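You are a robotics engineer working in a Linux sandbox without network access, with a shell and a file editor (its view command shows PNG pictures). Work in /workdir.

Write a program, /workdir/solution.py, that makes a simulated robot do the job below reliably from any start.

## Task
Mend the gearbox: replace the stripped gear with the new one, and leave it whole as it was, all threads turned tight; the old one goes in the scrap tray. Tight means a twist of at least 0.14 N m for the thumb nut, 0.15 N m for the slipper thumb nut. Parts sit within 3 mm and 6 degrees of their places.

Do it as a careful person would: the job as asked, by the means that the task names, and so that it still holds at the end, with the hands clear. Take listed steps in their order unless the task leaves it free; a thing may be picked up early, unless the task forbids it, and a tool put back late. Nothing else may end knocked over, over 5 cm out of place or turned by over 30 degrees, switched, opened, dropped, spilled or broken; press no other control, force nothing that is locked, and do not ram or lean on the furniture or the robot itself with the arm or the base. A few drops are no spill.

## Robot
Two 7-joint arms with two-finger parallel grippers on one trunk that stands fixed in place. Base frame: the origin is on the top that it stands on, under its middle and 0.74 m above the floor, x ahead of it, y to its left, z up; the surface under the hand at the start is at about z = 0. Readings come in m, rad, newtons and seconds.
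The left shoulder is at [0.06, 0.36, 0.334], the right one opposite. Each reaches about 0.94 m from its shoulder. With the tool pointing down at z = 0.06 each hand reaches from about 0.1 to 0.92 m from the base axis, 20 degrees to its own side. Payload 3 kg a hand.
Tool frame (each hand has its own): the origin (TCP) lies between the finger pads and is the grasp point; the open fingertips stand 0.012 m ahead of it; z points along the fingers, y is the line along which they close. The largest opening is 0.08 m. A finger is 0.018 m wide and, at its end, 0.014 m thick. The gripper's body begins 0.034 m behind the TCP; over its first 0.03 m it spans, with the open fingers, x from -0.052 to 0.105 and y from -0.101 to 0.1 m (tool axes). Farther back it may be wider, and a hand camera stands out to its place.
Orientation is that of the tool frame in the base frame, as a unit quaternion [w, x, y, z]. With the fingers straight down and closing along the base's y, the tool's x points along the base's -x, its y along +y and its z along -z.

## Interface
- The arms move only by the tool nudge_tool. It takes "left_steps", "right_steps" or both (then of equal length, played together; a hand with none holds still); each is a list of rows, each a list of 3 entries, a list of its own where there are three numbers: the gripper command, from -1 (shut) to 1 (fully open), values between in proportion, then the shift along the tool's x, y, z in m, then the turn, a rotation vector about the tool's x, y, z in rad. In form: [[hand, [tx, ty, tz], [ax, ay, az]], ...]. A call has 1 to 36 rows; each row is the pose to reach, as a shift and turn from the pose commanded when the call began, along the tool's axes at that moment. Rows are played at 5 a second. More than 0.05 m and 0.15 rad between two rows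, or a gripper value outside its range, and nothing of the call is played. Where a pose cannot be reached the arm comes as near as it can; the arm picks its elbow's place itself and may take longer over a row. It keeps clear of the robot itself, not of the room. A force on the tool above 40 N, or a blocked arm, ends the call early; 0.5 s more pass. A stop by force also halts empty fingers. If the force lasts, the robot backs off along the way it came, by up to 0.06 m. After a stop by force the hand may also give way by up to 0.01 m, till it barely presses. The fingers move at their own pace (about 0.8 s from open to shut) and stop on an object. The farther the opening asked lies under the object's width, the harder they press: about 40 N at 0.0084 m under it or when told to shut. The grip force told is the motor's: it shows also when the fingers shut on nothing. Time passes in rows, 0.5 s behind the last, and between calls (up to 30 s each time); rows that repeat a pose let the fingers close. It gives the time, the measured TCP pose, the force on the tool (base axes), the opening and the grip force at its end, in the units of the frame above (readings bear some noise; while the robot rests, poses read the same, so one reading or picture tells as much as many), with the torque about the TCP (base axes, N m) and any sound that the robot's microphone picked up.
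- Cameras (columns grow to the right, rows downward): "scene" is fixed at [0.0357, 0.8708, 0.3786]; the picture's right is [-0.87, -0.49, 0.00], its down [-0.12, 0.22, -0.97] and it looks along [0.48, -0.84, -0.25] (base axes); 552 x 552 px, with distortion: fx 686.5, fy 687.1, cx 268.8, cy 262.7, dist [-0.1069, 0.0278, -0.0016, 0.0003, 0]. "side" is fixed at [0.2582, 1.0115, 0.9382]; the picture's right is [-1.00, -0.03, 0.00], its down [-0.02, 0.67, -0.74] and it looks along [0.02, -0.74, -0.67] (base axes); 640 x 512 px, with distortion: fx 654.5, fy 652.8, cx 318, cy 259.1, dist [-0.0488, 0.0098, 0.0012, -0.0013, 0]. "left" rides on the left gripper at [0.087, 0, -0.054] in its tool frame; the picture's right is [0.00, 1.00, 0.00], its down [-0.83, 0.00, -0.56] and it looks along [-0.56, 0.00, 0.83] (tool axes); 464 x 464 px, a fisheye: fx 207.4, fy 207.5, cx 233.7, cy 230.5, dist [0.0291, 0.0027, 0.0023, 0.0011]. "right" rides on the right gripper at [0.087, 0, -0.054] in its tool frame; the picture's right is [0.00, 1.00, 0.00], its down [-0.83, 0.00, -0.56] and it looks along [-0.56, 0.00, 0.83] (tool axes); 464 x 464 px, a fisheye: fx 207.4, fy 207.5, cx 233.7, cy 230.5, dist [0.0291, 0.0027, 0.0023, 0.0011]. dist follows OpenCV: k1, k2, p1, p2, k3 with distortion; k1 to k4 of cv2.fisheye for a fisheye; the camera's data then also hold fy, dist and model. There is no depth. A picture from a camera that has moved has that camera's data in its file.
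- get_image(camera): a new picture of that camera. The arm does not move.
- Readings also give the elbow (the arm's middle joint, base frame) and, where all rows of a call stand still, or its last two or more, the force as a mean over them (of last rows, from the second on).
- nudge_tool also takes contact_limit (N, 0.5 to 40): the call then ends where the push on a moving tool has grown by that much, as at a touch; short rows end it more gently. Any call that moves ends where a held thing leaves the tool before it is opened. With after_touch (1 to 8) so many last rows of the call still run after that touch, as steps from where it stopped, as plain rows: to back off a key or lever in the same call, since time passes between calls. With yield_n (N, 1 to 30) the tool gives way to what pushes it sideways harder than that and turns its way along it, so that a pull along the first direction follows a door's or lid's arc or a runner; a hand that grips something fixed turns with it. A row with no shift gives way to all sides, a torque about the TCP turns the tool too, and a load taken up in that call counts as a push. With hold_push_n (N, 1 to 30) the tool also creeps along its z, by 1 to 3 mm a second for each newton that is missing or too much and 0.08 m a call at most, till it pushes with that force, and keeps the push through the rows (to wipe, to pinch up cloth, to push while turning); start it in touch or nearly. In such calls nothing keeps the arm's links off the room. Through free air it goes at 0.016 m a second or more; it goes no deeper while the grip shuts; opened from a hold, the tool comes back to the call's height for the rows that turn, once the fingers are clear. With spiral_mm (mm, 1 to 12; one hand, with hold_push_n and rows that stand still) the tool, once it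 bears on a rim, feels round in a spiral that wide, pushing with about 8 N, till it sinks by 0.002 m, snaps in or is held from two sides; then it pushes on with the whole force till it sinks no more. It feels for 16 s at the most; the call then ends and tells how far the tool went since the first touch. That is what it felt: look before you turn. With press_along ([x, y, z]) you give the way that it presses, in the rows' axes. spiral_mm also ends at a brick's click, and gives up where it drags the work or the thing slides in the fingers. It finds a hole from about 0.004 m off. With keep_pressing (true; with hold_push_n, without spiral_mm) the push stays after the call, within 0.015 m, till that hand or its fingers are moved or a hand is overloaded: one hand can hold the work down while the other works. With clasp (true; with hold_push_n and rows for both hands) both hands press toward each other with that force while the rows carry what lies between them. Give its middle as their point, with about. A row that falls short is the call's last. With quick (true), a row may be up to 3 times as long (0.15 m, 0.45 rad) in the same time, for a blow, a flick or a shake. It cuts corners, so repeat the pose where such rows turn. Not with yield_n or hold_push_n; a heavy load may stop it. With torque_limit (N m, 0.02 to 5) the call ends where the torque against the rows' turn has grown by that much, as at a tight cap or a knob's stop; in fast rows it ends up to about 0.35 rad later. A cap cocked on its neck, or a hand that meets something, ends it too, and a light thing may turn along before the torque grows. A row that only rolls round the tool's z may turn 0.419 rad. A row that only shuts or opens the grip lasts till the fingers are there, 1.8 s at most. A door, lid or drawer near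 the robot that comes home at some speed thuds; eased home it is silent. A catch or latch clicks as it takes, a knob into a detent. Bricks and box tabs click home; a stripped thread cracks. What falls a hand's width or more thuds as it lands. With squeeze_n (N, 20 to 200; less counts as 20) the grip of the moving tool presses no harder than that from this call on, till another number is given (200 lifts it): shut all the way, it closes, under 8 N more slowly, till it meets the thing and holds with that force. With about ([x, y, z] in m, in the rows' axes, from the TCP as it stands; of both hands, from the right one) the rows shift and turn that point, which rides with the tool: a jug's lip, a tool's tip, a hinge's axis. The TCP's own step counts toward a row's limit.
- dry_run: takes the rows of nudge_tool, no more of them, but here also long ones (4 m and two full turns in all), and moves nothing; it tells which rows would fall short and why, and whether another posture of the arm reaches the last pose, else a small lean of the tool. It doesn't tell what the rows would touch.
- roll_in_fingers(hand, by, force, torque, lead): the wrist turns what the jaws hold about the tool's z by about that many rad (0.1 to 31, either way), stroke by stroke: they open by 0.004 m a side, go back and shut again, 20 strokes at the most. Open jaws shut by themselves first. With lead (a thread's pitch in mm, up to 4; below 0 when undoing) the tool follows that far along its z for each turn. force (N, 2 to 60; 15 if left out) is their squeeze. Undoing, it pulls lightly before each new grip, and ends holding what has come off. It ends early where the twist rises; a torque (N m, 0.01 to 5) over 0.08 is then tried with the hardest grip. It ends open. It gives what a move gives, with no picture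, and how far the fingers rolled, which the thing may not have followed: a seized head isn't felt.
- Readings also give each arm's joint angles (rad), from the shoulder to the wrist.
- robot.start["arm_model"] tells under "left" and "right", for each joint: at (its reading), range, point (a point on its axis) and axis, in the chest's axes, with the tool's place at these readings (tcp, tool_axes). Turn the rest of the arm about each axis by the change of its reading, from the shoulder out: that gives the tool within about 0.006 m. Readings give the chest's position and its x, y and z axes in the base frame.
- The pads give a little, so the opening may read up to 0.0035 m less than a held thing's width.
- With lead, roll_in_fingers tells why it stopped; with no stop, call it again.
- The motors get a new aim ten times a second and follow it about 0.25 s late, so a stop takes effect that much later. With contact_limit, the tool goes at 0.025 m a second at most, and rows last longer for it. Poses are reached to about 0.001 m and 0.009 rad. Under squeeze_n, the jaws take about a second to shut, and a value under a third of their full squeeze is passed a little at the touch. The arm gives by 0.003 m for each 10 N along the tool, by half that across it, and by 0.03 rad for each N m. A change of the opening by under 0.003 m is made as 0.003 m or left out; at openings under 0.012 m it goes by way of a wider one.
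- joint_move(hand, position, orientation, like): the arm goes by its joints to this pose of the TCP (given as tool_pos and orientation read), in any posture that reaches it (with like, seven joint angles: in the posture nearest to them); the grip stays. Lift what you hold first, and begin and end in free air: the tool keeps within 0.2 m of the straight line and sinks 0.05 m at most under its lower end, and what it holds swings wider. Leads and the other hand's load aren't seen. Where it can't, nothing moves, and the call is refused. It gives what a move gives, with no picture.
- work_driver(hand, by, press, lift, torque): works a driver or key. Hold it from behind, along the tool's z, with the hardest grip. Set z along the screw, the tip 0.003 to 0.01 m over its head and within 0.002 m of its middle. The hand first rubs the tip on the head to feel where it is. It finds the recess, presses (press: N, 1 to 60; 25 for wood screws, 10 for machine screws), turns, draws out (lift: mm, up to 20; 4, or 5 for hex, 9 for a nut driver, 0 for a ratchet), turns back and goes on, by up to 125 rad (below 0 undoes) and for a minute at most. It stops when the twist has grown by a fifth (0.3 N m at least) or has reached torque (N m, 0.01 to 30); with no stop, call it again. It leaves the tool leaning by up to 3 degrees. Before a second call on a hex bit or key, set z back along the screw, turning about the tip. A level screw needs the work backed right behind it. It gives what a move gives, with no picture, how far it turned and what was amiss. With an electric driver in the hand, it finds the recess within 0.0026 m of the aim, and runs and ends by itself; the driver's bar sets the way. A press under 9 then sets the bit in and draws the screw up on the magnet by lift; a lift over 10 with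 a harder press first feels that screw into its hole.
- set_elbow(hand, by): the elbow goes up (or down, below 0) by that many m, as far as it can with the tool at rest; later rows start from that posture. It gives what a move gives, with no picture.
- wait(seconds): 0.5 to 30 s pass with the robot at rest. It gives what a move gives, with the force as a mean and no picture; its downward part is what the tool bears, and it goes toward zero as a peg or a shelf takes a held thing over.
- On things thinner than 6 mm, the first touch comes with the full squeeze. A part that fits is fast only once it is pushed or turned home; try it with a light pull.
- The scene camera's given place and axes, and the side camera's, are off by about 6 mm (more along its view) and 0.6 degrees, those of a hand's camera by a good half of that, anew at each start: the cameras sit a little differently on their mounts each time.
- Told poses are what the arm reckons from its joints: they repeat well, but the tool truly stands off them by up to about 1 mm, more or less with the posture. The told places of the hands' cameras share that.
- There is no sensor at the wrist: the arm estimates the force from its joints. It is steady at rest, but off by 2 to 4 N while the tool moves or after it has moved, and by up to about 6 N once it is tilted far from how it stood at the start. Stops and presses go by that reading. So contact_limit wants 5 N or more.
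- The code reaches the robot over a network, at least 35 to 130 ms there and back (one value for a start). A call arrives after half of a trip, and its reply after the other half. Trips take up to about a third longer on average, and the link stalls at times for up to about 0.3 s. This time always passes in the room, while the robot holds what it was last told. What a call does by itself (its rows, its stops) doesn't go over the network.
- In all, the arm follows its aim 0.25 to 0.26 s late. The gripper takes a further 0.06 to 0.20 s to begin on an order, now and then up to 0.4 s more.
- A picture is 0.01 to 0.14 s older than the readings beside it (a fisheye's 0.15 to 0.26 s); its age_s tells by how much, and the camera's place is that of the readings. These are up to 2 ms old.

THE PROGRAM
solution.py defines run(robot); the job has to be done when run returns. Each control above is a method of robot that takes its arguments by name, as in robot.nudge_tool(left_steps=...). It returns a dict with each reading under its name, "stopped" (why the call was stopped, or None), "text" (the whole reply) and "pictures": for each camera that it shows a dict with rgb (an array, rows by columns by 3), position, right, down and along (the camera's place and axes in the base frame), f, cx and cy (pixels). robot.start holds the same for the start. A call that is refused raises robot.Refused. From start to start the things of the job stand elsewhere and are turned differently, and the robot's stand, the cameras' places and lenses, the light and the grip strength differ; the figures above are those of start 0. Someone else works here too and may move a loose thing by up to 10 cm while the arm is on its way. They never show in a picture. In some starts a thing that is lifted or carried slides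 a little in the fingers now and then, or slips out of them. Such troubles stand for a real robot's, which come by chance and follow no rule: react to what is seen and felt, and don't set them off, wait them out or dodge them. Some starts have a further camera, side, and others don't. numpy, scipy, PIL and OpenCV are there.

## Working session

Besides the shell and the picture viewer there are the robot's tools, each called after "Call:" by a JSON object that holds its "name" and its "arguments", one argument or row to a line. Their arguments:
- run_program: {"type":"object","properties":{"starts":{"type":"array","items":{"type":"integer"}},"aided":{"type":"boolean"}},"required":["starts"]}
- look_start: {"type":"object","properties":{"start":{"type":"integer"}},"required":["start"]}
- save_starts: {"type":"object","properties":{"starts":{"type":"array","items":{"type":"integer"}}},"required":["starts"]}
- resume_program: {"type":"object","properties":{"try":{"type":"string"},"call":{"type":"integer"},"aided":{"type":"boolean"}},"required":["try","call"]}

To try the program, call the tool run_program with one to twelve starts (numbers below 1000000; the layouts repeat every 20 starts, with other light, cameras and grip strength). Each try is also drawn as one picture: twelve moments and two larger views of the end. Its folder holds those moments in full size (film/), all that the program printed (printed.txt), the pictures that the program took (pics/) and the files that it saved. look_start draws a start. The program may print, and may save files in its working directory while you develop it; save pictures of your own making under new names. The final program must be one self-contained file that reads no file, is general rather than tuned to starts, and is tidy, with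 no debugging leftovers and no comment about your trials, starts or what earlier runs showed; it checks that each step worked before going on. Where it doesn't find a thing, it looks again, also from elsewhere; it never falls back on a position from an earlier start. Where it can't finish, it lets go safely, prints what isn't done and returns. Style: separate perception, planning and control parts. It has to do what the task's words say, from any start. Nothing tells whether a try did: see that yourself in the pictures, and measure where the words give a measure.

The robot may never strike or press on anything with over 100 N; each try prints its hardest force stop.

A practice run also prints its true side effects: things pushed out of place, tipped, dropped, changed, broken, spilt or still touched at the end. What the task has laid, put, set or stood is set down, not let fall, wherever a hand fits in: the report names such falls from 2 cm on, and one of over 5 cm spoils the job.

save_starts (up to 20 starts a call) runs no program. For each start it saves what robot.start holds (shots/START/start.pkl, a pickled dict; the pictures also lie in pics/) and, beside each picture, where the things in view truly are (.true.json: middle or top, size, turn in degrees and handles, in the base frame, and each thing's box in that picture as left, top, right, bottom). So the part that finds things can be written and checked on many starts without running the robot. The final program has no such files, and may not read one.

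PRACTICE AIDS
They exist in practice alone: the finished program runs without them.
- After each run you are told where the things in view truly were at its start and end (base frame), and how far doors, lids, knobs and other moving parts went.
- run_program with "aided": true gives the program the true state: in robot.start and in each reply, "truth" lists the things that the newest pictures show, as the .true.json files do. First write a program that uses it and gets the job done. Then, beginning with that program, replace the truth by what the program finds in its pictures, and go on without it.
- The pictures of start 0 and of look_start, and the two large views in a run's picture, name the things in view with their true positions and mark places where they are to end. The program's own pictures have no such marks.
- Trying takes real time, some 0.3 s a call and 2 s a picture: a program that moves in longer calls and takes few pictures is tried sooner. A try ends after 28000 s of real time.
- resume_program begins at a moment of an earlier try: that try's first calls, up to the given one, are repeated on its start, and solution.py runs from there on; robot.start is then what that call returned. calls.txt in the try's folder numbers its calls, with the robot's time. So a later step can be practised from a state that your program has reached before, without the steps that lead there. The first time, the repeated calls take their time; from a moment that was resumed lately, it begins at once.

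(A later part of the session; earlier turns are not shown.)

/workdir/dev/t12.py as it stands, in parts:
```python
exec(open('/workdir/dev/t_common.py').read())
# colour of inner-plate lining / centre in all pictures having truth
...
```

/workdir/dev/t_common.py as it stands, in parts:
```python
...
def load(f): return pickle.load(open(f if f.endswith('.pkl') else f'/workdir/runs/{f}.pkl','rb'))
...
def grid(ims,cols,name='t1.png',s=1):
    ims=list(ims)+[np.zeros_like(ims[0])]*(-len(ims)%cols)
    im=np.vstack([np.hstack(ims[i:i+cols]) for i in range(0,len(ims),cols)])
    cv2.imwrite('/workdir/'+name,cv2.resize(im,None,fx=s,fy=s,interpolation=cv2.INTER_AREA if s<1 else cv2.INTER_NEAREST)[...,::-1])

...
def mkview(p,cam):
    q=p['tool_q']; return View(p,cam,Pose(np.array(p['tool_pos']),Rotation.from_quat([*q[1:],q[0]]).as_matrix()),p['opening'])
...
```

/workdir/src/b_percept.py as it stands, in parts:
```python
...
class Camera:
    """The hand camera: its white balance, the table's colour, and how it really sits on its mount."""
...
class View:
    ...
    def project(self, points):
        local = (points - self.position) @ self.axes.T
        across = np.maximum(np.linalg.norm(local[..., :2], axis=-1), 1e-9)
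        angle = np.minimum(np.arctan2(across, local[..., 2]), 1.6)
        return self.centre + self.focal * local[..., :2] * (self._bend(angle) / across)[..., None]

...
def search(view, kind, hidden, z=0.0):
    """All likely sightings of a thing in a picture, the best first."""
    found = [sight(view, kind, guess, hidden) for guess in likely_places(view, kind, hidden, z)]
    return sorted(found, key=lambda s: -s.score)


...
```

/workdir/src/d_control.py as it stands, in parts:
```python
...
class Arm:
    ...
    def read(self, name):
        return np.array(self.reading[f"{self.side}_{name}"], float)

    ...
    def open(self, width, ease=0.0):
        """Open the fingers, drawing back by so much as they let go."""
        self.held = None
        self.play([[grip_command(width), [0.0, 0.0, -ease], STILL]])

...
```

```bash
cd /workdir; cat > dev/drops.py <<'E'
import glob,sys
def drops(run):
    out=[]
    for d in sorted(glob.glob(f'/workdir/runs/{run}_start*')):
        for l in open(d+'/log.txt'):
            if l.startswith('DROP'): o=eval(l[5:]); o['dir']=d; out.append(o)
    return out
if __name__=='__main__':
    for i,o in enumerate(drops(sys.argv[1])):
        t=o['truth']; print(i,o['dir'][-7:],o['part'][:22],o['how'],o['at'][:2],len(o['pics']),t and (t['centre'],t['tilt']))
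E
python3 dev/drops.py 022; grep -h "FAIL\|Traceback" runs/022_*/log.txt
```

```text
0 _start0 slipper thumb nut near [0.275, 0.143] 4 ([0.165, -0.343, 0.012], 90)
1 _start0 slipper spring near [0.318, 0.138] 4 ([0.374, 0.162, 0.007], 90)
2 _start0 pressure plate near [0.324, 0.093] 4 ([0.436, 0.249, 0.005], 180)
3 _start0 spur gear near [0.263, 0.135] 4 ([0.248, 0.134, 0.009], 11)
4 _start0 inner slipper plate near [0.276, 0.155] 4 ([0.274, 0.175, 0.027], 75)
5 _start0 thumb nut by the diffe near [0.33, 0.293] 4 ([0.344, 0.28, 0.01], 90)
6 _start0 thumb nut by the slipp near [0.316, 0.038] 4 ([0.328, 0.041, 0.007], 0)
7 _start0 new gear plate [0.254, 0.118] 4 ([0.251, 0.117, 0.023], 10)
8 start11 slipper thumb nut near [0.33, 0.164] 4 ([0.329, 0.165, 0.055], 0)
9 start11 slipper spring near [0.329, 0.198] 4 ([0.329, 0.198, 0.055], 0)
10 start11 pressure plate near [0.335, 0.158] 4 ([0.477, 0.217, 0.005], 0)
11 start11 spur gear near [0.323, 0.119] 4 ([0.461, 0.07, 0.004], 0)
12 start11 inner slipper plate near [0.263, 0.141] 4 ([0.251, 0.138, 0.006], 9)
13 start11 thumb nut by the diffe near [0.355, 0.26] 4 ([0.372, 0.263, 0.007], 0)
14 start11 thumb nut by the slipp near [0.285, 0.065] 4 ([0.284, 0.065, 0.015], 0)
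15 start11 gear cover near [0.274, 0.064] 4 ([0.212, 0.041, 0.011], 0)
16 start11 stripped gear near [0.355, 0.138] 4 ([0.423, 0.174, 0.009], 0)
17 start11 new gear plate [0.271, 0.197] 4 ([0.103, 0.191, 0.009], 180)
18 start11 pressure plate plate [0.253, 0.128] 4 ([0.242, 0.113, 0.011], 19)
19 start11 thumb nut by the diffe plate [0.254, 0.181] 4 ([0.278, 0.046, 0.01], 90)
20 start11 stripped gear plate [0.263, 0.155] 4 ([0.254, 0.152, 0.021], 7)
21 _start3 slipper thumb nut near [0.299, 0.07] 4 ([0.343, 0.076, 0.02], 90)
22 _start3 slipper spring near [0.377, 0.125] 4 ([0.376, 0.125, 0.007], 0)
23 _start3 pressure plate near [0.278, 0.144] 4 ([0.208, 0.164, 0.005], 180)
24 _start3 spur gear near [0.264, 0.166] 4 ([0.233, 0.132, 0.009], 11)
25 _start3 inner slipper plate near [0.351, 0.117] 4 ([0.361, 0.121, 0.013], 3)
26 _start3 thumb nut by the diffe near [0.293, 0.187] 4 ([0.292, 0.186, 0.055], 0)
27 _start3 thumb nut by the slipp near [0.344, 0.08] 4 ([0.333, 0.097, 0.018], 90)
28 _start3 stripped gear near [0.268, 0.1] 4 ([0.268, 0.101, 0.017], 0)
29 _start7 slipper thumb nut near [0.371, 0.214] 4 ([0.371, 0.215, 0.007], 0)
30 _start7 slipper spring near [0.292, 0.224] 4 ([0.291, 0.224, 0.055], 0)
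31 _start7 pressure plate near [0.291, 0.182] 4 ([0.107, 0.254, 0.005], 180)
32 _start7 spur gear near [0.318, 0.157] 4 ([0.395, 0.141, 0.004], 180)
33 _start7 inner slipper plate near [0.318, 0.16] 4 ([0.494, 0.148, 0.02], 90)
34 _start7 thumb nut by the diffe near [0.314, 0.297] 4 ([0.362, 0.403, 0.01], 90)
35 _start7 thumb nut by the slipp near [0.285, 0.126] 4 ([0.301, 0.112, 0.015], 0)
36 _start7 stripped gear near [0.3, 0.191] 4 ([0.271, 0.174, 0.017], 0)
37 _start7 new gear toss [0.42, 0.03] 4 ([0.489, 0.092, 0.014], 90)
38 _start7 slipper thumb nut plate [0.268, 0.165] 4 ([0.244, 0.14, 0.007], 180)
FAIL the right hand did not get to [0.31  0.157 0.046]
FAIL the right hand did not get to [0.31  0.154 0.042]
FAIL the right hand did not get to [0.328 0.041 0.015]
FAIL the right hand did not get to [0.328 0.041 0.015]
FAIL the right hand did not get to [ 0.25 -0.    0.17]
FAIL the right hand did not get to [ 0.25 -0.    0.17]
FAIL the right hand did not get to [0.376 0.126 0.015]
FAIL the right hand did not get to [0.376 0.126 0.015]
```

```bash
cd /workdir
cat > dev/t14.py <<'E'
import re,glob,collections
D=collections.defaultdict(list)
for d in sorted(glob.glob('/workdir/runs/01[6-9]_start*')+glob.glob('/workdir/runs/02[1-9]_start*')):
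    op=None
    for l in open(d+'/log.txt'):
        m=re.search(r' op ([\d.]+) g ([\d.]+)',l)
        if m: op=float(m[1])
        for m in re.finditer(r'INHAND (.*?) tool\((.*?)\) tilt (\d+)',l):
            D[m[1]].append((d.split('/')[-1].replace('_start','/'),*map(float,m[2].split(',')),int(m[3]),op))
for k,v in D.items():
    import numpy as np
    a=np.array([x[1:] for x in v]); med=np.median(a,0)
    print(k,len(v),'median',med,'op range',a[:,4].min(),a[:,4].max())
    for x in v:
        if abs(x[3]-med[2])>1.2 or x[4]>1 or abs(x[1]-med[0])>2.2: print('      ',x)
E
python3 dev/t14.py; grep -n "take_off inner" -A8 runs/021_start12/log.txt | cut -c1-170 | head -10
```

```text
slipper thumb nut 20 median [ 0.3  -0.1   8.05  0.   22.8 ] op range 22.6 23.1
       ('016/11', -0.1, 0.5, 6.2, 0, 23.0)
       ('016/3', 0.3, -0.2, 6.8, 0, 22.9)
slipper spring 21 median [ 0.   0.1  7.7  0.  12.9] op range 12.6 41.3
       ('016/3', 0.1, 0.0, 6.4, 0, 13.0)
       ('016/4', 1.0, -0.1, 6.4, 0, 12.9)
       ('016/7', -0.6, 0.7, 6.4, 1, 12.9)
       ('019/6', 0.2, 0.1, 9.1, 0, 13.0)
       ('021/12', -2.3, -0.3, 8.4, 0, 12.9)
       ('022/7', -16.3, 20.0, -9.6, 0, 41.3)
pressure plate 20 median [ 0.35 -0.15  8.6   0.   34.7 ] op range 33.5 34.9
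slipper spur gear 20 median [ 0.15  0.1  10.45  0.   54.  ] op range 53.3 54.2
       ('016/11', 0.5, -0.1, 8.7, 1, 54.0)
       ('016/7', 1.3, 0.6, 8.6, 0, 54.0)
inner slipper plate 21 median [-0.1  0.  14.1  0.  38.5] op range 38.0 38.6
thumb nut 51 median [ 0.2  0.1  8.5  0.  18.8] op range 18.5 19.1
       ('016/7', -0.6, -1.4, 9.9, 0, 18.8)
       ('016/7', -0.6, -0.3, 5.5, 0, 18.8)
       ('018/0', -0.2, -0.2, 10.0, 0, 18.7)
       ('018/1', -0.7, 0.0, 10.5, 0, 18.5)
       ('018/5', -0.8, 0.3, 7.3, 0, 19.1)
       ('019/10', -0.2, -0.3, 7.2, 0, 18.8)
       ('021/13', 1.1, 0.4, 10.9, 0, 18.7)
       ('021/13', 0.4, 0.2, 6.5, 1, 18.9)
gear cover 25 median [-7.4  0.1  8.4  0.  41.3] op range 41.2 41.4
       ('019/10', -7.3, 0.6, 10.1, 4, 41.2)
stripped gear 13 median [ 0.3  0.3 11.2  0.  26.1] op range 25.7 26.3
new gear 16 median [ 0.15  0.   10.75  0.   25.7 ] op range 25.4 26.2
105:> take_off inner slipper plate t169 real289
106-  105 t170.5 r 4 (310.4,130.0,135.7) y90 F [-0.1, 1.8, 0.4] Tz 0.08 op 55.9 g 0.0 q  
107-  106 t171.5 r 2 (310.3,130.4,83.4) y90 F [-0.2, 1.7, 1.0] Tz 0.11 op 55.9 g 0.1   
108-  107 t173.0 r 4 (310.2,130.8,66.9) y90 F [0.8, 1.1, 0.3] Tz 0.21 op 55.9 g 0.0 c  
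109-  108 t174.7 r 1 (310.2,130.8,66.9) y90 F [0.8, 1.0, 0.3] Tz 0.21 op 38.8 g 42.5 s  
110-  109 t177.6 r 15 (310.1,130.3,113.5) y90 F [0.1, 1.2, 0.2] Tz 0.05 op 0.0 g 33.7 c STOP row 13 : the held thing left the tool 
111:!  take_off inner slipper plate Slipped the fingers do not hold the part
112-> recover inner slipper plate t178 real301
113-  110 t179.1 r 1 (309.8,130.3,113.7) y90 F [0.1, 1.1, 0.0] Tz 0.05 op 56.2 g 0.0   
114-  111 t179.9 r 1 (310.0,130.1,134.5) y90 F [-0.4, 0.9, -1.0] Tz 0.0 op 56.2 g 0.0   
```

```bash
cd /workdir && cat > dev/t15.py <<'E'
exec(open('/workdir/dev/t_common.py').read())
sys.path.insert(0,'/workdir/dev'); from drops import drops
D=drops('022'); ims=[]
for i in map(int,sys.argv[1:]):
    o=D[i]; cam=Camera(load(sorted(glob.glob(o['dir']+'/p*.pkl'))[0]))
    for n in o['pics']:
        p=load(f"{o['dir']}/p{n:04d}.pkl"); cam.mount=p['mount']; v=mkview(p,cam)
        c=np.clip(v.project(np.array(o['truth']['centre'])).astype(int),0,463)
        im=np.pad(p['rgb'],((40,40),(40,40),(0,0)))[c[1]:c[1]+80,c[0]:c[0]+80].copy()
        im=cv2.resize(im,None,fx=2,fy=2,interpolation=cv2.INTER_CUBIC); cv2.putText(im,str(i),(2,12),0,0.45,(255,0,255),1); ims.append(im)
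grid(ims,8)
E
python3 dev/t15.py 1 3 4 5 7 12 17 18 20 21 23 25 27 37 38 8
```

```text
(no output)
```

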